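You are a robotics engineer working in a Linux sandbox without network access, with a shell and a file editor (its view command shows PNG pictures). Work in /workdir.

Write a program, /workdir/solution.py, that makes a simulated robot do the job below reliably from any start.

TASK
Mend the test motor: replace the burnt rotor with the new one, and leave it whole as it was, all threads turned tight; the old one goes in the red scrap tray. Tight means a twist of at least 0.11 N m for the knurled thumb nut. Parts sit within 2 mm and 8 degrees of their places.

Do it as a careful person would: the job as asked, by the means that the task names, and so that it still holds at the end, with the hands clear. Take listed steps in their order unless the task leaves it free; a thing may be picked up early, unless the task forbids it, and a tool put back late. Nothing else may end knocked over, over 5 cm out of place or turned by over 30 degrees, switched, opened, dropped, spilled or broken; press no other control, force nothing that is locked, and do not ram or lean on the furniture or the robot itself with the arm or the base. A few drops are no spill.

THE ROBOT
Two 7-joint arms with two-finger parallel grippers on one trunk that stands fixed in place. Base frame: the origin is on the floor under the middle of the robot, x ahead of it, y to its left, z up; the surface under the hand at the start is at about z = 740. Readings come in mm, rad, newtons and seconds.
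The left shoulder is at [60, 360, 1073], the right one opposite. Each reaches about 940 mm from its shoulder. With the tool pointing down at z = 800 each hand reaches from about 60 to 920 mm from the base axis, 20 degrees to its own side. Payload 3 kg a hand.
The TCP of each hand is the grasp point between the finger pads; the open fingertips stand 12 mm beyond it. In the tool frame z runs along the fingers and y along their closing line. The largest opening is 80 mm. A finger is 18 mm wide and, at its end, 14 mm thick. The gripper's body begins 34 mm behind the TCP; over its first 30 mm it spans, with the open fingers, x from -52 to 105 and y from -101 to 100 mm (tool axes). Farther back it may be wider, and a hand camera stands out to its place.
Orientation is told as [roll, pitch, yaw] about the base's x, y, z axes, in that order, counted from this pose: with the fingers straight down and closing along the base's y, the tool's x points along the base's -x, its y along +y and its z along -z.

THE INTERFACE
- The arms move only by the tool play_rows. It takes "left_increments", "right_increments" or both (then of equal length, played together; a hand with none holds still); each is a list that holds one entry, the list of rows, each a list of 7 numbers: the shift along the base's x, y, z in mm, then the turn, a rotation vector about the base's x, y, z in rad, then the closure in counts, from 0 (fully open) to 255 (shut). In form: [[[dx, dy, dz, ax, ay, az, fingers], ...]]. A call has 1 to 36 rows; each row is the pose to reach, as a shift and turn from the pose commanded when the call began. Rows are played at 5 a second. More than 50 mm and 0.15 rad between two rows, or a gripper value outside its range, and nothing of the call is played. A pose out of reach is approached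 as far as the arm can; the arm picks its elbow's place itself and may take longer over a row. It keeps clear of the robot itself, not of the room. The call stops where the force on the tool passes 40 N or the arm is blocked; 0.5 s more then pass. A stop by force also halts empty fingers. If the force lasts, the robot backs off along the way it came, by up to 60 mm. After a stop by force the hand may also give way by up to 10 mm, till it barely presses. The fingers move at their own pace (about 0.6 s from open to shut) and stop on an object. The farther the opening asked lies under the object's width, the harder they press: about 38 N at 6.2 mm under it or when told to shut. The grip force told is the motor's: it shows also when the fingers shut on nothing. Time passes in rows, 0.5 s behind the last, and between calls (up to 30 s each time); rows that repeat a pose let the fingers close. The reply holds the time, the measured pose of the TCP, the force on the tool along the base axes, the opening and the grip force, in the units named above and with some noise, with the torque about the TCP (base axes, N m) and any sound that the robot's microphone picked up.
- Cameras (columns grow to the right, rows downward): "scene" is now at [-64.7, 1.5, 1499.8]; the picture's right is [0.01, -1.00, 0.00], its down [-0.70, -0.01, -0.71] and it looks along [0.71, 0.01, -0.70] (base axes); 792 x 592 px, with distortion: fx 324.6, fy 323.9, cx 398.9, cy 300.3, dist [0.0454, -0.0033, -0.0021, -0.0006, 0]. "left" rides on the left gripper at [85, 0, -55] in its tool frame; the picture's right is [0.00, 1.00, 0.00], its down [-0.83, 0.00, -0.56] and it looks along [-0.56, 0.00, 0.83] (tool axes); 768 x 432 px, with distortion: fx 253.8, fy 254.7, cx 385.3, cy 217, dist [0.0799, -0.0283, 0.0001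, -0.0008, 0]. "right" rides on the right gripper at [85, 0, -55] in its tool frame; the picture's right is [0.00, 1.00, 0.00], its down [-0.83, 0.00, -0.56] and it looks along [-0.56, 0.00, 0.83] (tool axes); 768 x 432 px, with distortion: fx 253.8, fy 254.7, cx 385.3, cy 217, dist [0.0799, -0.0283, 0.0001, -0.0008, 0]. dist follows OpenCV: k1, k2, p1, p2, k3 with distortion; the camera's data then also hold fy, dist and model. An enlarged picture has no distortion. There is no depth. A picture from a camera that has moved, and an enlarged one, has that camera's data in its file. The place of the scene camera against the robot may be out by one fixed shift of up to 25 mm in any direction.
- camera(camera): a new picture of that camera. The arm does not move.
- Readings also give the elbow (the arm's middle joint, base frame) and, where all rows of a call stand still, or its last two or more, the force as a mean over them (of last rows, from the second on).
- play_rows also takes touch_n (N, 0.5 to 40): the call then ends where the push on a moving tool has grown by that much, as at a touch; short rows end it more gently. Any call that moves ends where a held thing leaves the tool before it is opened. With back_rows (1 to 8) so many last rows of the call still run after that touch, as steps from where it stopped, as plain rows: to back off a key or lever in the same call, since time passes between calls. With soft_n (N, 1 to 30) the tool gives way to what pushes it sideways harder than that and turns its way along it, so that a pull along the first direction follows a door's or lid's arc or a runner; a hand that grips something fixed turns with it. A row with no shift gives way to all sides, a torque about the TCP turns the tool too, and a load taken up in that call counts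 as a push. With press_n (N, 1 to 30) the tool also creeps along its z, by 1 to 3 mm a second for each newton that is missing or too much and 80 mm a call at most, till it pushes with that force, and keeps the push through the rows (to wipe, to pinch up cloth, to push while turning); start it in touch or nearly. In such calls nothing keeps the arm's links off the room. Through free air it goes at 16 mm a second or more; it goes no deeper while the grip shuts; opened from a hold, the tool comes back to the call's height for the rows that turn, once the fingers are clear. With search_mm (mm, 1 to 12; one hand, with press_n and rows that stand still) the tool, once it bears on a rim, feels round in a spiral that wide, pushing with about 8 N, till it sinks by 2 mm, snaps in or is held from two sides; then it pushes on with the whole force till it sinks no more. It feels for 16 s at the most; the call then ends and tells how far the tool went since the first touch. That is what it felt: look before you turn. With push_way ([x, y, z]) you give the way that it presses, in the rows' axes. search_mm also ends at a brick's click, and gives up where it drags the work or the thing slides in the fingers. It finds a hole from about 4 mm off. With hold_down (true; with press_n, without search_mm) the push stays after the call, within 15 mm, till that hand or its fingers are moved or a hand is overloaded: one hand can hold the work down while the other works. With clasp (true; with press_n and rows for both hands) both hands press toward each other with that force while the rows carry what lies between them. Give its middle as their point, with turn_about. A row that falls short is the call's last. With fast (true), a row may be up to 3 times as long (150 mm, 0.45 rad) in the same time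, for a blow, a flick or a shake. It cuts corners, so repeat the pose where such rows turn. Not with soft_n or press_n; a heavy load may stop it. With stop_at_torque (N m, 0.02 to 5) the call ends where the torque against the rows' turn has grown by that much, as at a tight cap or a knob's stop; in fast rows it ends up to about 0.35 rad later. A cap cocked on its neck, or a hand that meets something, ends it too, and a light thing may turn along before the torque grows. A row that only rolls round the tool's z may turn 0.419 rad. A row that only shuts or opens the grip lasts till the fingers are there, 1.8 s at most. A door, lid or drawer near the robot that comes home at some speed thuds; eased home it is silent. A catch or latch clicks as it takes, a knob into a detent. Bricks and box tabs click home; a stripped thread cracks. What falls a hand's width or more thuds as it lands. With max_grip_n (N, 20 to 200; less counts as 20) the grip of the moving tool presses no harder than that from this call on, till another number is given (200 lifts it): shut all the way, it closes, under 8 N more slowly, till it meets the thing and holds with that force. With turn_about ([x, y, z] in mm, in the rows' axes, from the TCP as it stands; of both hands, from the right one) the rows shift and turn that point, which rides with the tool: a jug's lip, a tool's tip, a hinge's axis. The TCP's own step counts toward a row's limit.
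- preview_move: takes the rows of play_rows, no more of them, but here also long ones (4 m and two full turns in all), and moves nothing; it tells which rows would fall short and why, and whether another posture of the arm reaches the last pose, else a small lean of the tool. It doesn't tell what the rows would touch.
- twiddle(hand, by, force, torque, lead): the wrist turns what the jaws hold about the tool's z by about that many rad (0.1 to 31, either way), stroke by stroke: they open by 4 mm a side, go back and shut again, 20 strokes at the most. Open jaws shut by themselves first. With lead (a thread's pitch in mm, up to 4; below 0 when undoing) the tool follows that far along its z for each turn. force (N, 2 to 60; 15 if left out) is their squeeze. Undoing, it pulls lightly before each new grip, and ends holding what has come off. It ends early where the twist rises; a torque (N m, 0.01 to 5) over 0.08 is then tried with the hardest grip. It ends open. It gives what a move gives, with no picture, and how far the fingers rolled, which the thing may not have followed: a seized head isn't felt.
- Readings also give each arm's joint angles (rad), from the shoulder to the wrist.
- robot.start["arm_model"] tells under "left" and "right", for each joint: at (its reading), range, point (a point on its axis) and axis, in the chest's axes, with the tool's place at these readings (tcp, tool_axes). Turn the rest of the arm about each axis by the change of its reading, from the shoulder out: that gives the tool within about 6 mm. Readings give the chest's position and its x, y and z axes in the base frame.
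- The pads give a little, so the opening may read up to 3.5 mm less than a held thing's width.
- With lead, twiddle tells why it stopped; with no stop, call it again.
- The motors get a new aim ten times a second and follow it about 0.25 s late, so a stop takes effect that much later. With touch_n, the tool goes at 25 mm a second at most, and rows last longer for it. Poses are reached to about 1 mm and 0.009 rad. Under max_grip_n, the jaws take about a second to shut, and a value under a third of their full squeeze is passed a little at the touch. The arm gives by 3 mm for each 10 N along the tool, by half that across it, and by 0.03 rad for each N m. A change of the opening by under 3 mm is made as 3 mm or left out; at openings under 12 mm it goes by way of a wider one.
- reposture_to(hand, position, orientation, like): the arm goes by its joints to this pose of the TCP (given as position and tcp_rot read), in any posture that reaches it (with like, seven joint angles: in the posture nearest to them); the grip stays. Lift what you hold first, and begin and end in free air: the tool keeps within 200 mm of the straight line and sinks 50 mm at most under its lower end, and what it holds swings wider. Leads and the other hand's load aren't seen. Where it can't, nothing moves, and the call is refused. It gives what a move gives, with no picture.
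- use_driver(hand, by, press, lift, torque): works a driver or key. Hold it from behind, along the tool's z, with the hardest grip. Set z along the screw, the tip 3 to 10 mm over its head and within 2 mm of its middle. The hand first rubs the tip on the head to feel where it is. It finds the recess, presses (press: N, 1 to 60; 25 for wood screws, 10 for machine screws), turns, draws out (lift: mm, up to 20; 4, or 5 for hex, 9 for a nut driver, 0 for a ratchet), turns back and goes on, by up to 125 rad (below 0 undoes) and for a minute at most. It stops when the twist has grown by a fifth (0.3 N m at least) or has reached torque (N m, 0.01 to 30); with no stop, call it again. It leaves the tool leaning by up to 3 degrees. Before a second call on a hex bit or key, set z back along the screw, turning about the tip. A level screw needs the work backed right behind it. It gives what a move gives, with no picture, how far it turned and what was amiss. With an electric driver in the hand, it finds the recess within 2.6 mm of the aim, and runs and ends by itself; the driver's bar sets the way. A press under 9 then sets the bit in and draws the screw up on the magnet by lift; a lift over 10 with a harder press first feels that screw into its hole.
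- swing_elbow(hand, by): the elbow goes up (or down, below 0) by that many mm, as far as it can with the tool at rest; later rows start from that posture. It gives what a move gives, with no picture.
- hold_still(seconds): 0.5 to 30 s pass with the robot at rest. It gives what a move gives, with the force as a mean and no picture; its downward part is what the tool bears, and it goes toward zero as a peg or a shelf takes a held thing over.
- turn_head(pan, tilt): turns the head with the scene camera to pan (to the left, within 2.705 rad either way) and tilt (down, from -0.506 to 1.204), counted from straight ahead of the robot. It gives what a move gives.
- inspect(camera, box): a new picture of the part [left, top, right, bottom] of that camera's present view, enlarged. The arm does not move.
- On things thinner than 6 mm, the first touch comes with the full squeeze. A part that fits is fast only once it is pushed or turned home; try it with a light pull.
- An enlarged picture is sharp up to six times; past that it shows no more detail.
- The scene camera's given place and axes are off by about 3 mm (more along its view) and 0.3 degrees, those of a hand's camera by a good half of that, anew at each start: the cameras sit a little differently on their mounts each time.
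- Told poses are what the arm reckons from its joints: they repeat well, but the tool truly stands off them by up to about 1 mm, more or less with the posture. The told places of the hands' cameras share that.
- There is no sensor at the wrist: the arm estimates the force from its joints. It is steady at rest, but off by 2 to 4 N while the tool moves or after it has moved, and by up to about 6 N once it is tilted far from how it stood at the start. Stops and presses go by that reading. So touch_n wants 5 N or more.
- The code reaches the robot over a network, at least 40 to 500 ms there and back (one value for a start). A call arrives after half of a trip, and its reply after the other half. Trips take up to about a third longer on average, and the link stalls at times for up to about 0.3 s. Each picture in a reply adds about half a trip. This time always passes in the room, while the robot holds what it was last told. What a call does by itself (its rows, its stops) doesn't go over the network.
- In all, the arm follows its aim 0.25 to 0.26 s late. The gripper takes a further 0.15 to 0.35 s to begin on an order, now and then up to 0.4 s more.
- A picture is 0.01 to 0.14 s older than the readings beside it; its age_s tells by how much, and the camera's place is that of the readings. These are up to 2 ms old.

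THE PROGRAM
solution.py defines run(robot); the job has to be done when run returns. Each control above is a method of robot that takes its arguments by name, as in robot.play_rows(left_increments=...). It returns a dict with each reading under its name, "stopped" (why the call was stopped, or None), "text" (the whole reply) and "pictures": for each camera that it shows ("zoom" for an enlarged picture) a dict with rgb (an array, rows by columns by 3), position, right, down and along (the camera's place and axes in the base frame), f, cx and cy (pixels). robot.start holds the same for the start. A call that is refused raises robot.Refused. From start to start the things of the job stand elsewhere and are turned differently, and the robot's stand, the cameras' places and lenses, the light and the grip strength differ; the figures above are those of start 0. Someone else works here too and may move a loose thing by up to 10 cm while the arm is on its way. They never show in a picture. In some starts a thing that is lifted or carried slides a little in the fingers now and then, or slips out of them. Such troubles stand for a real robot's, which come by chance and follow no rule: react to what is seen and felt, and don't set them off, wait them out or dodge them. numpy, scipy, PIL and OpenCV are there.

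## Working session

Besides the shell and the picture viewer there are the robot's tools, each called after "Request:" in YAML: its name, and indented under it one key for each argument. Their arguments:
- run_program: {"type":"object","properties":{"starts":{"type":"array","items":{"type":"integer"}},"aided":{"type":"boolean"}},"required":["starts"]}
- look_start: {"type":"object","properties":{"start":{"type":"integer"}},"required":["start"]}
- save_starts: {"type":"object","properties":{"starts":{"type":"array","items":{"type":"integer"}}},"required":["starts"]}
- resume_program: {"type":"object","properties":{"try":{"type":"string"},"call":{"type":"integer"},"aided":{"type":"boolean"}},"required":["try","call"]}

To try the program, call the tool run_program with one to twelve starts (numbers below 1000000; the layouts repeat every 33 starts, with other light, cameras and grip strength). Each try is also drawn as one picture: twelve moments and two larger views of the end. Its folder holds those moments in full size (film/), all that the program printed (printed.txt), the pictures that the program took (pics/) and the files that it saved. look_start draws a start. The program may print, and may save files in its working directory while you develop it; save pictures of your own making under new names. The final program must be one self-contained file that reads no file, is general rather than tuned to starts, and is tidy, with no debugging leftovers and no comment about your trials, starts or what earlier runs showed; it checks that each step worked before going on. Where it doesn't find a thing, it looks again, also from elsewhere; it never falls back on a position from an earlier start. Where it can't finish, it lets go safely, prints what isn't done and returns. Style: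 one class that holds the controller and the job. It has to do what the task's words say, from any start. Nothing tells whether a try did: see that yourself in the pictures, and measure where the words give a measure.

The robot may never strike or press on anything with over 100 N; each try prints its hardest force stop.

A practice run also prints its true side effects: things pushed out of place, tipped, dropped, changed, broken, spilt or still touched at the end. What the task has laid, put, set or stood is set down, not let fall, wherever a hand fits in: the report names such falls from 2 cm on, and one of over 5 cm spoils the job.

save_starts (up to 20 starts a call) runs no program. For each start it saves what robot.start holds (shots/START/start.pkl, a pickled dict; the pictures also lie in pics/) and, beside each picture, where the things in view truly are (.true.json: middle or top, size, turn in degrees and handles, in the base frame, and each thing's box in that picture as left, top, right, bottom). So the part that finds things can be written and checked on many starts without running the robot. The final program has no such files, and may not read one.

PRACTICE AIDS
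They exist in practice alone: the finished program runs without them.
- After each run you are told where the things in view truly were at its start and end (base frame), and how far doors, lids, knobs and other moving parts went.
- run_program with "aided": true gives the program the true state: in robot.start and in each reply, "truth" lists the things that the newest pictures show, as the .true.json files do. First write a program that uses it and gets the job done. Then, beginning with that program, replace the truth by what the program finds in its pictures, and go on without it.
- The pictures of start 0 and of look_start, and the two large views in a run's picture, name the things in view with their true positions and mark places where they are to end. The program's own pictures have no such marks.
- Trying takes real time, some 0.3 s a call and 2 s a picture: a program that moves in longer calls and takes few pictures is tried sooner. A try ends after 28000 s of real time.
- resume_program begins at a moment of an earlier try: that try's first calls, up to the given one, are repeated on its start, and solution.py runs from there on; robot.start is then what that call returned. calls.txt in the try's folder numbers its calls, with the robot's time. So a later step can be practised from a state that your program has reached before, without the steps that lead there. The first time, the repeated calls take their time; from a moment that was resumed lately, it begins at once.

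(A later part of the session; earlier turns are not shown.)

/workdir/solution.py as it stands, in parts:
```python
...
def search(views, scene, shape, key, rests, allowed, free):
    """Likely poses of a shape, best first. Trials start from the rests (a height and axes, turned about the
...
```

```bash
cd /workdir/dev; sed -n 1,300p src/e_handle.py
```

```text
    # ---- Planning

    def setback(self, tool):
        """By how much a pose of the tool is marked down because such poses have failed."""
        return sum(5 for p, R in self.failed if np.linalg.norm(p - tool[0]) + 40 * np.abs(R - tool[1]).max() < 12)

    def holds(self, hand, name, poses, in_part, opening, wrist, least=0.0):
        """The ways for the tool to stand at a pose in a part's frame with the part at one of the poses, best first;
        the wrist comes from the given angle. Where the top under the part is in the way, the tool stays higher."""
        same, taking = SAME[kind(name)], poses[0] is self.things.get(name)
        numbers = np.repeat(np.arange(len(poses)), len(same))
        p, R = stacked(poses)
        floors = p[:, 2] + (R[:, 2] @ SHAPES[name].ends.reshape(-1, 3).T).min(1)
        parts = p[numbers], (R[:, None] @ same).reshape(-1, 3, 3)
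        p, R = compose(parts, in_part)
        rise = headroom_lacking(opening, p, R, floors[numbers])
        way = UP - R[:, :, 1] * R[:, 2:, 1] * taking
        shifts = way * (rise / np.maximum(way[:, 2], 0.1))[:, None]
        fit_for = np.flatnonzero((R[:, 2, 2] < -0.54) & (rise < (RISES[kind(name)] if taking else 12)))
        found = []
        for batch in (fit_for[i:i + 100] for i in range(0, len(fit_for), 100)):
            marks, wrists = self.rate_with_ways(hand, ((p + shifts)[batch], R[batch]), opening, name, least=least)
            for i, mark, angle in zip(batch, np.minimum(marks, 12), wrists):
                tool = p[i] + shifts[i], R[i]
                setback = self.setback(tool)
                mark -= setback * taking
                if mark > least:
                    cost = (rise[i] ** 2 / 20 + 3 * max(2 - mark, 0) + 3 * numbers[i] / len(poses)
                            + setback * (not taking) + abs(angle - wrist) * (0.3 if taking else 0.8))
                    found.append(SimpleNamespace(tool=tool, shift=shifts[i], part=(parts[0][i], parts[1][i]),
                                                 number=numbers[i], mark=mark, cost=cost, wrist=angle))
            if any(hold.mark > 9 for hold in found):
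                break
        return sorted(found, key=lambda hold: hold.cost - hold.mark)

    def picks(self, hand, name, grip, least=-3.0):
        """The holds for taking a part up. An upright nut is taken with the wrist ready to screw it on."""
        pose, wrist = self.things[name], self.joints(hand)[6]
        if grip is GRIPS["nut"][0]:
            wrist = self.wound_wrist(hand, 1)
        around = self.obstacles(name, "table")

        def can_shut(tool):
            part = placed(SHAPES[name].boxes, *compose(tool, inverse(grip.shut)))
            return (box_gap(placed(hand_boxes(grip.width), *tool), around).min() > min(least, 0) - 1
                    and (not grip.skewed or box_gap(part, around).min() > least - 4))

        holds = self.holds(hand, name, [pose], grip.pose, grip.opening, wrist, least)
        return [hold for hold in holds if can_shut(hold.tool)]

    def plan(self, name, goals, grips):
        """The hand and the grip that serve best to take a part to one of the goals, and the mark of that pick."""
        best = SimpleNamespace(hand=None, grip=None, mark=-np.inf, worth=-np.inf)
        for grip in sorted(grips, key=lambda grip: grip.cost):
            for hand in sorted(HANDS, key=lambda hand: hand != self.working):
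                cost = grip.cost + 2 * (hand != self.working)
                if 9 - cost < best.worth:
                    continue
                for pick in self.picks(hand, name, grip, max(best.worth + cost, -3))[:1]:
                    for put in self.holds(hand, name, goals, grip.shut, grip.width + 12, pick.wrist)[:1]:
                        worth = min(pick.mark, put.mark) - max(8 - put.mark, 0) - cost - pick.cost - put.cost / 2
                        if worth > best.worth:
                            best = SimpleNamespace(hand=hand, grip=grip, mark=pick.mark, worth=worth)
        return best

    def spots(self, name, hands, rest, in_part, start, choose):
        """Poses of a part on free places of the mat, near its start and the motor, where one of the hands has room
        for it, or (choosing the least mark) each of them."""
        shape, around = SHAPES[name], self.obstacles("table", name)
        grid = np.array([(x, y, TABLE) for x in range(600, 930, 30) for y in range(-480, 481, 30)])
        grid = grid[(point_gap(grid, around).min(1) > 39) & (np.linalg.norm(grid - start, axis=1) > 40)]
        cost = (np.linalg.norm(grid - start, axis=1) + np.linalg.norm(grid - self.things["motor"][0], axis=1) / 2
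                + 1000 * (point_gap(grid, around).min(1) < shape.radius + 30))
        if name != "new rotor" and "new rotor" in self.things:
            cost += 2 * np.maximum(180 - np.linalg.norm(grid - self.things["new rotor"][0], axis=1), 0)
        grid, found = grid[cost.argsort()] + UP * foot(shape, rest), []
        yaws = turn(np.outer(np.arange(12) * np.pi / 6, UP)) @ rest
        for i in range(0, len(grid), 8):
            poses = [(p, R) for p in grid[i:i + 8] for R in yaws]
            tools = compose(stacked(poses), in_part)
            tools = raised(tools, headroom_lacking(50, *tools)[:, None])
            marks = choose([self.rate_with_ways(hand, tools, 50, name, least=3)[0] for hand in hands], 0)
            marks = np.minimum(marks, box_gap(placed(shape.boxes, *stacked(poses)), around).min((1, 2)) - 10)
            found += [(mark, pose) for mark, pose in zip(marks, poses) if mark > 3]
            if sum(mark > 9 for mark, _ in found) >= 24:
                break
        enough = min(max((mark for mark, _ in found), default=0) - 2, 9)
        return [pose for mark, pose in found if mark > enough][:36]

    def stages(self, name, teams, start):
        """Sets of poses in which to lay a part down, the handiest first: for each way in which it can lie those from
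        which the teams of hands can take it on towards upright, and then any with room for a hand from above."""
        rests = [(rest, onward.pose) for rest, onward in RESTS[kind(name)]]
        for rest, in_part in rests + [(rest, (np.zeros(3), rest.T @ DOWN)) for rest, _ in rests]:
            for hands, choose in teams:
                spots = self.spots(name, hands, rest, in_part, start, choose)
                if spots:
                    yield spots

    def able(self, name, goals, grips):
        """The hands that can bring a part to one of the goals."""
        return [hand for hand in HANDS if any(self.holds(hand, name, goals, g.shut, g.opening, 0) for g in grips)]

    def next_move(self, name, goals, grips):
        """The plan for taking a part to a goal, or else one for laying it handier, with the poses for that.
        It is laid for a hand that reaches the goal if that can be done, or else where it can be handed over."""
        moves = [(self.plan(name, goals, grips), None)]
        if moves[0][0].mark <= 2:
            able = self.able(name, goals, grips)
            teams = [(able or HANDS, np.max)] + [(HANDS, np.min)] * (len(able) == 1)
            teams += [([hand], np.max) for hand in HANDS if [hand] != able]
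            grips = GRIPS[kind(name)]
            for spots in self.stages(name, teams, self.things[name][0]):
                moves.append((self.plan(name, leaned(name, spots), grips), spots))
                if moves[-1][0].mark > 2:
                    break
                if len(moves) == 2:
                    grips = [grip for grip in grips if any(self.picks(hand, name, grip) for hand in HANDS)]
        return max(moves, key=lambda move: min(np.ceil(move[0].mark / 2), 2))

    def fingertips(self, hand, name):
        """Openings and poses of the tool with which a fingertip has room where a part lies."""
        low, high = heights(placed(SHAPES[name].boxes, *self.things[name]))
        for opening, aside in ((0, 0), (80, 47), (80, -47)):
            for floor in {low.min(), max(low.min(), TABLE + 8)}:
                tips = SWEEPING @ (0, aside, 12)
                p = np.append(self.things[name][0][:2], TABLE) - tips
                p = p + UP * headroom_lacking(opening, p, SWEEPING, floor)[:, None]
                ok = np.flatnonzero((p + tips)[:, 2] < high.max() + 2)
                marks = self.rate(hand, (p[ok], SWEEPING[ok]), opening, name, least=1)[0]
                yield from ((opening, p[ok[i]], SWEEPING[ok[i]]) for i in np.argsort(-marks)[:60] if marks[i] > 1)

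    def sweeps(self, hand, name):
        """The ways for a fingertip to sweep a part along, each with the part's shift and a mark for the room."""
        (middle, axes), shape, around = self.things[name], SHAPES[name].boxes, self.obstacles(name, "table")
        for opening, p, R in self.fingertips(hand, name):
            for way in unit(np.vstack([R.T[:2], -R.T[:2]]) * (1, 1, 0)):
                tools = [(p + way * step, R) for step in range(-70, 71, 7)]
                gaps = self.tool_gap(hand_boxes(opening), *stacked(tools), placed(shape, middle, axes))
                if gaps[0] < 1.5 or gaps.min() > -2.5:
                    continue
                tools = tools[np.argmax(gaps < 1.5) - 1:]
                shifts = np.outer(np.maximum(7 * np.arange(len(tools)) - 5, 0), way)
                parts = stacked([(middle + UP + shift, axes) for shift in shifts])
                free = box_gap(placed(shape, *parts), around).min((1, 2)) > -1.5
                if free[:3].all() and self.rate_with_ways(hand, stacked(tools[:1]), opening, least=1)[0][0] > 1:
                    marks = np.minimum.accumulate(self.rate(hand, stacked(tools), opening, name, least=1)[0] * free)
                    for i in np.flatnonzero(marks > 1)[2:]:
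                        yield SimpleNamespace(hand=hand, opening=opening, start=tools[0], end=tools[i], shift=shifts[i],
                                              mark=min(marks[i], 6) - self.setback(tools[0]))

    def ease(self, name, shift):
        """The best mark that a pick would have if the part were shifted."""
        p, R = self.things[name]
        self.things[name], best = (p + shift, R), -3.0
        for grip, hand in ((grip, hand) for grip in GRIPS[kind(name)] for hand in HANDS if best < 6):
            best = max([best] + [pick.mark for pick in self.picks(hand, name, grip, best)])
        self.things[name] = p, R
        return min(best, 6)

    def best_sweep(self, name):
        """The sweep after which a part is best to be gripped, and nearest to a free place; None if there is none."""
        p, rest = self.things[name][0], RESTS[kind(name)][0][0]
        goals = np.array([spot[0] for hand in HANDS
                          for spot in self.spots(name, [hand], rest, (np.zeros(3), rest.T @ DOWN), p, np.max)])
        sweeps = sorted((sweep for hand in HANDS for sweep in self.sweeps(hand, name)), key=lambda sweep: sweep.mark)
        sweeps = {tuple(np.round(sweep.shift / 18)): sweep for sweep in sweeps}.values()
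        for sweep in sweeps:
            sweep.ease = self.ease(name, sweep.shift)
            sweep.worth = 2 * sweep.ease + sweep.mark - np.linalg.norm(goals - p - sweep.shift, axis=1).min() / 15
        return max(sweeps, key=lambda sweep: sweep.worth, default=None)

    # ---- Picking up and setting down

    def approach(self, hand, holds, way, distance):
        """Goes to a pose that is backed or raised from the first hold that it finds a way to, and returns that hold."""
        load = self.held[hand]
        try:
            return holds[self.travel(hand, *[way(hold.tool, distance) for hold in holds])]
        except RuntimeError:
            if self.held[hand] is load:
                self.failed += [hold.tool for hold in holds[:6]]
            raise

    def pick(self, hand, name, grip):
        """Picks a part up; returns False if it turned out to lie otherwise than planned for."""
        self.take_turn(hand)
        self.opening[hand] = grip.opening
        planned = self.approach(hand, self.picks(hand, name, grip), backed, 50)
        off = self.look(hand, name)
        hold = self.nearest_hold(hand, self.picks(hand, name, grip))
        if off > (6 if hold else 2):
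            return False
        hold = hold or planned
        self.move(hand, backed(hold.tool, 30))
        if self.feel(hand, hold.tool, 5.0) > 3 or not self.shut(hand, grip):
            self.failed.append(hold.tool)
            self.release(hand, grip.opening)
            self.lose(name, self.things[name], "could not be gripped")
        lift = LIFTS[kind(name)][0] if self.height(name) < 25 else 30
        offset = hold.tool[1].T @ (self.aim[hand][0] - hold.tool[0] + hold.shift) * [1, 0, 1]
        self.take_on(hand, name, grip, offset)
        self.move(hand, raised(self.aim[hand], lift), 10.0)
        if grip.skewed:
            self.look_at_load(hand, compose(grip.pose, (offset, EYE)))
        return True

    def nearest_hold(self, hand, holds):
        """The best of those holds for which the tool hardly has to turn."""
        turns = [np.linalg.norm(rotvec(hold.tool[1] @ self.aim[hand][1].T)) for hold in holds]
        near = [(hold.cost - hold.mark + 10 * angle, hold) for angle, hold in zip(turns, holds) if angle < 0.3]
        return min(near, key=lambda entry: entry[0])[1] if near else None

    def shut(self, hand, grip):
        self.jaws(hand, 0)
        return abs(self.width(hand) - grip.width) < min(grip.width / 2, 4.5)

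    def take_on(self, hand, name, grip, offset=np.zeros(3)):
        self.things.pop(name, None)
        self.laid.discard(name)
        self.held[hand] = SimpleNamespace(name=name, pose=compose(grip.shut, (offset, EYE)), width=grip.width)

    def release(self, hand, opening):
        """Opens the fingers and draws them back; from under a part that reaches over them, at first without rising."""
        load, self.held[hand] = self.held[hand], None
        self.jaws(hand, opening)
        p, R = self.aim[hand]
        if load and box_gap(placed(hand_boxes(opening), p + UP * 8, R),
                            placed(SHAPES[load.name].boxes, *self.things[load.name])).min() < 0:
            self.move(hand, (p - R[:, 2] * (30, 30, 0), R), 6.0)
        self.move(hand, backed(self.aim[hand], 50), 15.0)

    def sweep_out(self, name, mark):
        """Sweeps a part out of a tight place; returns False unless that promises a pick with a better mark."""
        p, R = self.things[name]
        sweep = p[2] < TABLE + 40 and not self.in_tray(name) and self.best_sweep(name)
        if not sweep or sweep.ease < mark + 1.5:
            return False
        hand, start = sweep.hand, sweep.start
        self.failed.append(start)
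        self.take_turn(hand)
        self.opening[hand] = sweep.opening
        self.travel(hand, backed(start, 50))
        self.move(hand, backed(start, 30))
        if self.feel(hand, start, 5.0) < 3:
            self.feel(hand, sweep.end)
            p = p + self.aim[hand][0] - start[0]
            self.move(hand, start, 15.0)
        self.move(hand, backed(start, 50), 15.0)
        del self.things[name]
        self.missing[name] = p, R
        self.tidy_up()
        return True

    def take(self, name, goals, grips):
        """Picks a part up with one of the grips that suits a goal, and returns the hand."""
        for _ in range(8):
            plan, spots = self.next_move(name, goals, grips)
            if plan.mark < 0.5 and self.sweep_out(name, plan.mark):
                continue
            if not plan.hand:
                self.lose(name, self.things[name], "lies where no hand can take it")
            if self.pick(plan.hand, name, plan.grip):
                if not spots:
                    return plan.hand
                self.set_down(plan.hand, spots)
        raise RuntimeError("the %s can't be taken in hand" % name)

    def puts(self, hand, goals):
        load = self.held[hand]
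        return self.holds(hand, load.name, goals, load.pose, load.width + 12, self.joints(hand)[6]) if goals else []

    def bring(self, hand, goals, height):
        """Carries the held part to so high over the best of the goals, and returns the hold for that."""
        self.take_turn(hand)
        return self.approach(hand, self.puts(hand, goals), raised, height)

    def set_down(self, hand, rests):
        """Sets the held part down by feel, so that it comes to lie in one of the poses, and looks at it."""
        load = self.held[hand]
        hold = self.bring(hand, leaned(load.name, rests), 30)
        self.look_at_load(hand)
        tool = raised(compose(hold.part, load.pose), hold.shift[2])
        self.move(hand, raised(tool, 12), 15.0)
        self.feel(hand, raised(tool, -1))
        self.things[load.name] = squared(load.name, rests[hold.number % len(rests)])
        self.laid.add(load.name)
        self.release(hand, load.width + 12)
        self.look(hand, load.name)

    def put_aside(self, hand):
        """Sets the held part down on a free place, as upright as the grip allows."""
        load = self.held[hand]
        for spots in self.stages(load.name, [([hand], np.max)], self.aim[hand][0]):
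            if self.puts(hand, leaned(load.name, spots)):
                return self.set_down(hand, spots)
        raise RuntimeError("there is no place to set the %s down" % load.name)

    # ---- Fitting parts
```

```bash
cd /workdir/dev; sed -n 301,601p src/e_handle.py; cat dbg.py | head -80
```

```text
    def take_to_fit(self, name):
        return self.take(name, [self.seat(name)], [grip for grip in GRIPS[kind(name)] if grip.cost < 1])

    def line_up(self, hand, tool):
        """Looks at the held part and the motor on the way down; returns the tool's pose with the part seated."""
        load = self.held[hand]
        for lift in LIFTS[kind(load.name)]:
            if self.feel(hand, raised(tool, lift), 5.0) > 3:
                self.move(hand, raised(self.aim[hand], 30), 12.0)
                raise RuntimeError("the %s has met something on its way down" % load.name)
            middle = compose(self.aim[hand], inverse(load.pose))[0]
            top = np.append(self.seat(load.name)[0][:2], TABLE + 85)
            view = self.picture(hand, (middle + top) / 2, abs(middle - top)[2] + 2 * SHAPES[load.name].radius + 20)
            if not self.see_load(hand, view):
                raise RuntimeError("the %s has shifted in the fingers" % load.name)
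            self.see_motor(view)
            p, R = self.seat(load.name)
            axes = tool[1] @ load.pose[1].T
            if kind(load.name) == "nut":
                askew = np.hypot(*load.pose[0][:2]) > 2.5 or abs(axes[2, 2]) < 0.992
                tool = compose((p, axes), load.pose)
            else:
                tool = compose((p, R if load.name == "bridge" else turn(swing(axes[:, 2], UP)) @ axes), load.pose)
                askew = self.rate(hand, stacked([tool]), load.width + 8)[0][0] < 0
            if askew:
                raise RuntimeError("the %s sits askew in the fingers" % load.name)
        self.move(hand, raised(tool, lift), 12.0)
        return tool

    def enter(self, hand, tool):
        """Lowers the held part slowly past the rim of its seat, and returns the tool's pose with the part seated.
        A part that stands on the rim is lifted off it, since sliding it would drag the stator along."""
        name = self.held[hand].name
        rim = RIMS[kind(name)]
        for nudge in NUDGES:
            tool = p, R = self.line_up(hand, tool)
            aim = p + nudge @ unit(R.T[:2] * (1, 1, 0)), R
            if self.feel(hand, raised(aim, rim + 3)) < 3 and self.feel(hand, raised(aim, rim - 7), 1.0) < 3:
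                return aim
            self.move(hand, raised(self.aim[hand], 8))
        self.move(hand, raised(tool, LIFTS[kind(name)][0]), 12.0)
        raise RuntimeError("the %s does not go in" % name)

    def press(self, hand, tool, force):
        """Presses the held part down; if it sinks no more and stays well over the pose, feels round for the way in."""
        for _ in range(4):
            before = self.pose(hand)[0][2]
            self.rows(hand, [self.row(hand)] * 10, press_n=force, push_way=[0, 0, -1])
            if self.pose(hand)[0][2] < tool[0][2] + 3:
                return
            if self.pose(hand)[0][2] > before - 1:
                break
        self.rows(hand, [self.row(hand)] * 3, press_n=force, push_way=[0, 0, -1], search_mm=3)

    def install(self, name):
        """Puts the rotor or the bridge in its seat."""
        if self.height(name) > 1.5:
            hand = self.take_to_fit(name)
            load = self.held[hand]
            tool = self.enter(hand, self.bring(hand, [self.seat(name)], LIFTS[kind(name)][0]).tool)
            if name == "bridge" or self.feel(hand, raised(tool, 3)) > 3:
                self.press(hand, raised(tool, 1), 8)
            self.things[name] = self.seat(name)
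            self.release(hand, load.width + 12)
            self.look(hand, name)
        if self.height(name) > 1.5:
            raise RuntimeError("the %s has not gone home" % name)

    def skew(self, hand, name):
        """Sees by what angle the stator stands turned on the frame."""
        view = self.picture(hand, raised(self.things["motor"], 90)[0], 115)
        self.see_motor(view)
        p, R = self.things["motor"]
        scene = self.scene("motor") + [(SHAPES["frame"], p, R)]
        trials = [fit([view], scene, SHAPES[name], (p, turn(UP * yaw) @ R), (1, 1, 0.3, 0.001, 0.001, 0.15))
                  for yaw in np.arange(-3, 4) * 0.2]
        return rotvec(max(trials, key=lambda trial: trial[1])[0][1] @ R.T)[2]

    def straighten(self, name):
        """Turns the stator, which is loose on the frame, back if it has been dragged round."""
        height, opening = 76.5, 62
        tools = [compose(self.things["motor"], (UP * height, upright(yaw))) for yaw in (QUARTER, -QUARTER)]
        hand = max(HANDS, key=lambda hand: (self.rate_with_ways(hand, stacked(tools), opening)[0].max() > 0,
                                            hand == self.working))
        self.take_turn(hand)
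        self.opening[hand] = opening
        tools.sort(key=lambda tool: -np.trace(tool[1].T @ self.aim[hand][1]))
        R = tools[self.travel(hand, *[raised(tool, 75) for tool in tools])][1]
        skew = self.skew(hand, name)
        for _ in range(3):
            if abs(skew) < 0.075:
                return
            p = raised(self.things["motor"], height)[0]
            turned = p, turn(UP * skew) @ R
            self.move(hand, raised(turned, 45))
            if self.feel(hand, turned, 5.0) < 3:
                self.jaws(hand, 0)
                self.move(hand, (p, R))
            self.release(hand, opening)
            self.move(hand, raised((p, R), 75))
            skew = self.skew(hand, name)
        if abs(skew) > 0.14:
            raise RuntimeError("the %s stands turned" % name)

    def clear_away(self, name):
        """Gets a part off the motor and its base, and out of the tray."""
        if np.linalg.norm((self.things[name][0] - self.things["motor"][0])[:2]) < 70 or self.in_tray(name):
            spots = next(self.stages(name, [(HANDS, np.max)], self.things[name][0]))
            self.put_aside(self.take(name, leaned(name, spots), GRIPS[kind(name)]))

    def in_tray(self, name):
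        return (np.abs(compose(inverse(self.things["tray"]), self.things[name])[0]) < (60, 75, 35)).all()

    def tray_poses(self, name):
        middle = UP * (3 + foot(SHAPES[name], LYING))
        return [compose(self.things["tray"], (middle + level(yaw) * 6, turn(UP * yaw) @ LYING))
                for yaw in np.arange(12) * np.pi / 6]

    def scrap(self, name):
        """Lays a rotor in the tray. One that has only fallen in is laid anew, if it can be gripped; one that has
        fallen to the far side is handed over by way of the motor."""
        goals, grips = leaned(name, self.tray_poses(name)), GRIPS[kind(name)]
        if self.in_tray(name) and (name in self.laid or self.plan(name, goals, grips).mark <= 2):
            return
        if (not any(self.picks(hand, name, grip) for hand in self.able(name, goals, grips[:1]) for grip in grips)
                and len(self.able(name, [self.seat(name)], grips[:1])) == len(HANDS)):
            self.install(name)
        hand = self.take(name, goals, grips)
        self.bring(hand, goals, 70)
        old, view = self.things["tray"], self.picture(hand)
        pose, quality = fit([view], self.scene("tray"), SHAPES["tray"], old, (5, 5, 0.5, 0.003, 0.003, 0.1), 8)
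        if quality < 0.25:
            self.lose("tray", old)
        self.things["tray"] = pose
        self.set_down(hand, self.tray_poses(name))
        if not self.in_tray(name):
            raise RuntimeError("the %s is not in the tray" % name)

    # ---- The nuts

    def wound_wrist(self, hand, way):
        """The wrist's angle at the start of a stroke; way 1 tightens and -1 undoes."""
        arm = self.arms[hand]
        return arm["middle"] - way * STROKE / 2 * np.sign(arm["axis"][6] @ arm["tool"][:, 2])

    def wound(self, hand, name, way):
        """The tool's pose at the start of a stroke."""
        p = raised(self.seat(name), TURNING)[0]
        q = self.postures(hand, p[None], DOWN[None])[0][0]
        return p, upright((self.wound_wrist(hand, way) - q[6]) * self.miss(hand, q, p, DOWN)[1][6, 5])

    def straddle(self, name, way):
        """Sets a hand's open fingers round a nut that is on its stud, and returns the hand."""
        hand = self.plan(name, [self.things[name]], GRIPS["nut"][:1]).hand
        if not hand:
            raise RuntimeError("no hand reaches the %s" % name)
        self.take_turn(hand)
        self.opening[hand] = 27
        self.travel(hand, raised(self.wound(hand, name, way), 45))
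        self.look(hand, name)
        tool = raised(self.wound(hand, name, way), max(way * LEAD, 0))
        self.move(hand, raised(tool, 15))
        if self.feel(hand, tool) > 3:
            self.release(hand, 27)
            self.lose(name, self.things[name], "could not be gripped")
        return hand

    @staticmethod
    def screw_rows(angle, axis, pivot=np.zeros(3)):
        """The shifts and turns that follow the thread by an angle about a point so far from the TCP."""
        spins = np.outer(np.linspace(0, angle, int(abs(angle) / 0.405) + 2), axis)
        return pivot - turn(spins) @ pivot + spins * LEAD / STROKE, spins

    def twist(self, hand, name, angle, pivot=np.zeros(3), **options):
        """Shuts the fingers on a nut and turns it."""
        self.opening[hand] = 0
        rows = [self.row(hand, *row) for row in zip(*self.screw_rows(angle, self.aim[hand][1][:, 2], pivot))]
        if self.rows(hand, rows + rows[-1:] * 3, **options) or abs(self.width(hand) - GRIPS["nut"][0].width) > 4.5:
            self.release(hand, 27)
            raise RuntimeError("the %s could not be turned" % name)
        self.turned[name] = np.clip(self.turned[name] + angle, 0, TURNS + 4)

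    def stroke(self, hand, name, angle):
        """Turns a nut, lets go and turns back a little higher; returns the twist with which the nut held against it."""
        self.twist(hand, name, angle)
        loaded = self.state[hand + "_wrist_torque"][2]
        self.opening[hand] = 27
        self.rows(hand, [self.row(hand)] * 3)
        twist = loaded - self.state[hand + "_wrist_torque"][2]
        shifts, spins = self.screw_rows(-angle, self.aim[hand][1][:, 2])
        rows = [self.row(hand, shift + UP * 3, spin) for shift, spin in zip(shifts, spins)]
        if self.rows(hand, rows + [self.row(hand, shifts[-1], spins[-1])]):
            self.release(hand, 27)
            raise RuntimeError("the fingers have caught on something by the %s" % name)
        return twist

    def tighten(self, hand, name):
        """Turns a nut down by long strokes, then by short ones until the fingers slip on it.
        The twist is read with some scatter: returns whether it was tight three times at the thread's end."""
        tight = 0
        for number in range(45):
            angle = np.clip(TURNS - 2.5 - self.turned[name], 1.2 - 0.13 * (number % 4), STROKE)
            tight += self.stroke(hand, name, angle) > TIGHT and self.turned[name] > TURNS - 0.5
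            if tight >= 3 and self.turned[name] > TURNS + 3.5:
                return True
        return False

    def unscrew(self, name):
        if self.height(name) == np.inf:
            self.turned[name] = 0.0
            return self.clear_away(name)
        hand = self.straddle(name, -1)
        for _ in range(int(min(self.turned[name], TURNS) / STROKE)):
            self.stroke(hand, name, -STROKE)
        self.move(hand, raised(self.aim[hand], 1.5))
        stopped = self.call("twiddle", hand=hand, by=-31, lead=-PITCH, force=30)
        self.reset_aim(hand)
        if "come off" not in (stopped or ""):
            self.release(hand, 27)
            raise RuntimeError("the %s has not come off" % name)
        self.opening[hand] = self.turned[name] = 0.0
        self.take_on(hand, name, GRIPS["nut"][0])
        self.move(hand, raised(self.aim[hand], 15), 10.0)
        self.put_aside(hand)

    def start_thread(self, name):
        """Sets a nut on its stud and gives it the first turn under a light push."""
        hand = self.take_to_fit(name)
        load = self.held[hand]
        tool = raised(self.wound(hand, name, 1), load.pose[0][2] - TURNING)
        self.travel(hand, raised(tool, LIFTS["nut"][0]))
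        tool = self.line_up(hand, tool)
        self.press(hand, raised(tool, THREAD), 5)
        self.held[hand], self.things[name], self.turned[name] = None, raised(self.seat(name), THREAD - LEAD), 0.0
        self.twist(hand, name, STROKE, tool[1] @ inverse(load.pose)[0] * [1, 1, 0], press_n=5)
        self.move(hand, raised(self.aim[hand], 1.5))
        self.release(hand, 27)

    def screw_on(self, name):
        if self.height(name) > THREAD + 3:
            self.start_thread(name)
        hand = self.straddle(name, 1)
        tight = self.tighten(hand, name)
        self.things[name] = self.seat(name)
        self.release(hand, 27)
        self.look(hand, name)
        if self.height(name) > 3:
            self.unscrew(name)
        if self.height(name) > 3 or not tight:
            raise RuntimeError("the %s is not tight on the bridge" % name)

    # ---- The job

    def tidy_up(self):
        """Gets ready for a step: everything is found and the hands are empty."""
        for hand in HANDS:
            if not self.held[hand] and self.opening[hand] < 20:
                self.jaws(hand, max(self.width(hand) + 12, 30))
        self.find_missing()
        for hand in HANDS:
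            if self.held[hand]:
                self.put_aside(hand)

    def attempt(self, action, *arguments):
        try:
            action(*arguments)
            return True
        except (RuntimeError, self.robot.Refused) as fault:
            print("Trouble:", fault)
            return False

    def withdraw(self, hand):
        if self.held[hand]:
            self.attempt(self.put_aside, hand)
        self.travel(hand, REST_POSE[hand])

    def mend(self):
        steps = [("take off", self.unscrew, nut) for nut in NUTS]
        steps += [("take off", self.clear_away, "bridge"), ("scrap", self.scrap, "burnt rotor"),
                  ("put in", self.install, "new rotor"), ("put on", self.install, "bridge"),
                  ("straighten", self.straighten, "stator")]
        steps += [("tighten", self.screw_on, nut) for nut in NUTS]
        for hand in HANDS:
            self.attempt(self.rise, hand)
        faults = 0
        while steps and faults < 8:
            if self.attempt(self.tidy_up) and self.attempt(*steps[0][1:]):
                steps, faults = steps[1:], 0
            else:
                faults += 1
        for hand in sorted(HANDS, key=lambda hand: hand != self.working):
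            self.attempt(self.withdraw, hand)
        if steps:
            print("Not done:", ", ".join("%s the %s" % (deed, name) for deed, _, name in steps))
        else:
            print("The motor is mended.")


def run(robot):
    MotorRepair(robot).mend()


# ======== DEBUG WRAPPER (not part of the final program) ========
import pickle, time, inspect as _insp
np.set_printoptions(precision=2, suppress=True, linewidth=200)
_LOG = open('log.txt', 'w', buffering=1)
_S = SimpleNamespace(t=0.0, truth={}, nfit=0, ncall=0, npic=0, rgb=None)
def log(*a): print(*a, file=_LOG)
class _Rob:
    def __init__(s, robot): s.r = robot; s.start = robot.start; s.Refused = robot.Refused
    def __getattr__(s, control):
        def f(**k):
            try: l = getattr(s.r, control)(**k)
            except s.r.Refused as e: log('  REFUSED', control, e); raise
            _S.ncall += 1
            if control in ('camera', 'inspect'):
                _S.npic += 1; _S.truth = [t for t in l.get('truth', []) if 'centre' in t]
                _S.rgb = list(l['pictures'].values())[0]['rgb']
                return l
            _S.t = l['t']
            with open('log.pkl', 'ab') as g: pickle.dump((_S.ncall, control, k, {a: b for a, b in l.items() if a != 'pictures'}), g)
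            h = k.get('hand') or ('left' if 'left_increments' in k else 'right')
            ex = [x[:170] for x in l['text'].split('\n') if not x.startswith(('left_', 'right_', 't:', 'chest', 'head', 'stops so far')) and 'joints allow' not in x]
            who = [fr.function for fr in _insp.stack(0)[2:8] if fr.function not in ('rows', 'play', 'move', 'attempt', 'mend', 'run', 'f', '<module>')][:2]
            n = len(k[h + '_increments'][0]) if h + '_increments' in k else control
            log('  #%d %.1f %s %s %s' % (_S.ncall, l['t'], '<'.join(who), h[0], n), l[h + '_position'], l[h + '_tcp_rot'], 'F', l[h + '_wrist_force'], 'w', l[h + '_gripper_width'], l[h + '_gripper_force'], 'q2', l[h + '_joint angles'][2], 'q6', l[h + '_joint angles'][6], ex or '')
            return l
        return f
_fit = fit
def _who(): return next(f.function for f in _insp.stack(0)[2:] if f.function[0] != '<' and f.function != 'best_fit')
_TN = {'whole': 'motor frame', 'motor': 'motor frame', 'tray': 'red scrap tray', 'holder': 'rotor holder', 'bridge': 'bearing bridge', 'left nut': 'knurled thumb nut', 'right nut': 'knurled thumb nut'}
_TC = {'rotor': 6.1, 'bridge': -14.5, 'nut': 0, 'motor': 58, 'whole': 58, 'tray': 20, 'holder': 8}
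def fit(views, scene, shape, pose, spread, reach=4.0, axes=EYE):
    res, q = _fit(views, scene, shape, pose, spread, reach, axes)
    name = next((n for n in SHAPES if SHAPES[n] is shape), 'motor' if shape.radius > 60 else 'pads')
    if name == 'pads': return res, q
    _S.nfit += 1
    c = res[0] + res[1][:, 2] * _TC.get(kind(name), 0)
    T = [t for t in _S.truth if t['name'] == _TN.get(name, name)]
    T = min(T, key=lambda t: np.linalg.norm(t['centre'] - c)) if T else None
    log('  fit%d %s %s q %.2f' % (_S.nfit, _who(), name, q), 'at', res[0].round(1), 'z', res[1][:, 2], 'moved', (res[0] - pose[0]).round(1), rotvec(res[1] @ pose[1].T).round(3),
        *(('ERR', (c - T['centre']).round(1), 'tilt', T.get('tilt')) if T else ()))
    def lite(sc): return [(next((n for n in SHAPES if SHAPES[n] is s), s), p, R) for s, p, R in sc]
    vs = [{**{k: v for k, v in vars(w).items() if k not in ('rgb', 'shares')}} for w in views]
    with open('fits.pkl', 'ab') as g:
        pickle.dump(dict(n=_S.nfit, name=name, who=_who(), views=vs, scene=lite(scene), shape=lite([(shape, 0, 0)])[0][0], pose=pose, spread=spread, reach=reach, axes=axes, res=res, q=q, truth=T, t=_S.t), g)
    return res, q
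class Dbg(MotorRepair):
    def picture(self, hand, point=None, size=0.0):
        v = super().picture(hand, point, size)
        v.file = 'v%03d.png' % _S.npic; v.mat = self.cameras[hand].mat; v.hand = hand
        cv2.imwrite(v.file, _S.rgb[:, :, ::-1]); log('  #%d pic %s' % (_S.ncall, v.file))
        return v
    def attempt(self, action, *a):
        if action.__name__ not in ('tidy_up', 'rise'): log('== %.1f' % _S.t, action.__name__, *a, 'cpu %.0f' % time.process_time())
        try:
            action(*a); return True
        except (RuntimeError, self.robot.Refused) as fault:
            print('Trouble at %.0f:' % _S.t, fault); log('!! TROUBLE', fault); return False
    def stroke(self, hand, name, angle):
        t = super().stroke(hand, name, angle); log('  twist %.2f after %.1f sum %.1f' % (t, angle, self.turned[name])); return t
    def calibrate(self, hand):
        super().calibrate(hand); c = self.cameras[hand]; log('  mount', hand, c.mount[0] - c.told[0])
    def pick(self, hand, name, grip):
        log(' pick', hand, name, 'cost %.1f' % grip.cost, grip.pose[0], grip.pose[1][:, 2]); return super().pick(hand, name, grip)
def run(robot):
    try: Dbg(_Rob(robot)).mend()
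    finally: print('sim t', _S.t, 'calls', _S.ncall, 'pics', _S.npic, 'cpu %.0f' % time.process_time())
def _skew(self, hand, name):
    a = MotorRepair.skew(self, hand, name); log('  skew %.1f' % np.degrees(a), 'true', [t['yaw'] for t in _S.truth if 'stator' in t['name']]); return a
Dbg.skew = _skew
```

```bash
cd /workdir/dev; cat src/*.py > /tmp/final.py; awk 'length>120' /tmp/final.py | wc -l; python3 - <<'E'
import ast,re,collections
s=open('/tmp/final.py').read(); t=ast.parse(s)
defs=[n.name for n in ast.walk(t) if isinstance(n,ast.FunctionDef)]
names=collections.Counter(re.findall(r'[A-Za-z_]\w*',s))
print('unused defs',[d for d in defs if names[d]<2])
top=[x.id for n in t.body if isinstance(n,ast.Assign) for tg in n.targets for x in ast.walk(tg) if isinstance(x,ast.Name)]
print('unused consts',[d for d in top if names[d]<2])
for f in ast.walk(t):
    if isinstance(f,ast.FunctionDef):
        st={x.id for x in ast.walk(f) if isinstance(x,ast.Name) and isinstance(x.ctx,ast.Store)}|{a.arg for a in f.args.args}
        ld={x.id for x in ast.walk(f) if isinstance(x,ast.Name) and isinstance(x.ctx,ast.Load)}
        u=st-ld-{'_','self'}
        if u: print(f.name,u)
print([l for l in s.split('\n') if re.search(r'truth|open\(|pickle|trial |start \d|debug|TODO',l)])
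E
python3 -m pyflakes /tmp/final.py 2>&1 | head; cp /tmp/final.py /workdir/solution.py; md5sum /workdir/solution.py; ls /workdir; df -h /workdir | tail -1
```

```text
0
unused defs ['run', '__init__']
unused consts []
['    best = max(trials, key=lambda trial: trial[1] + margin * (trial is trials[0]))']
python3.13: No module named pyflakes
a68e2109fc92df0d1680de6cca3002af  /workdir/solution.py
dev
mont.py
pics
runs
shots
solution.py
start0
tab.py
/dev/vda        252G  9.4G   72G  12% /
```

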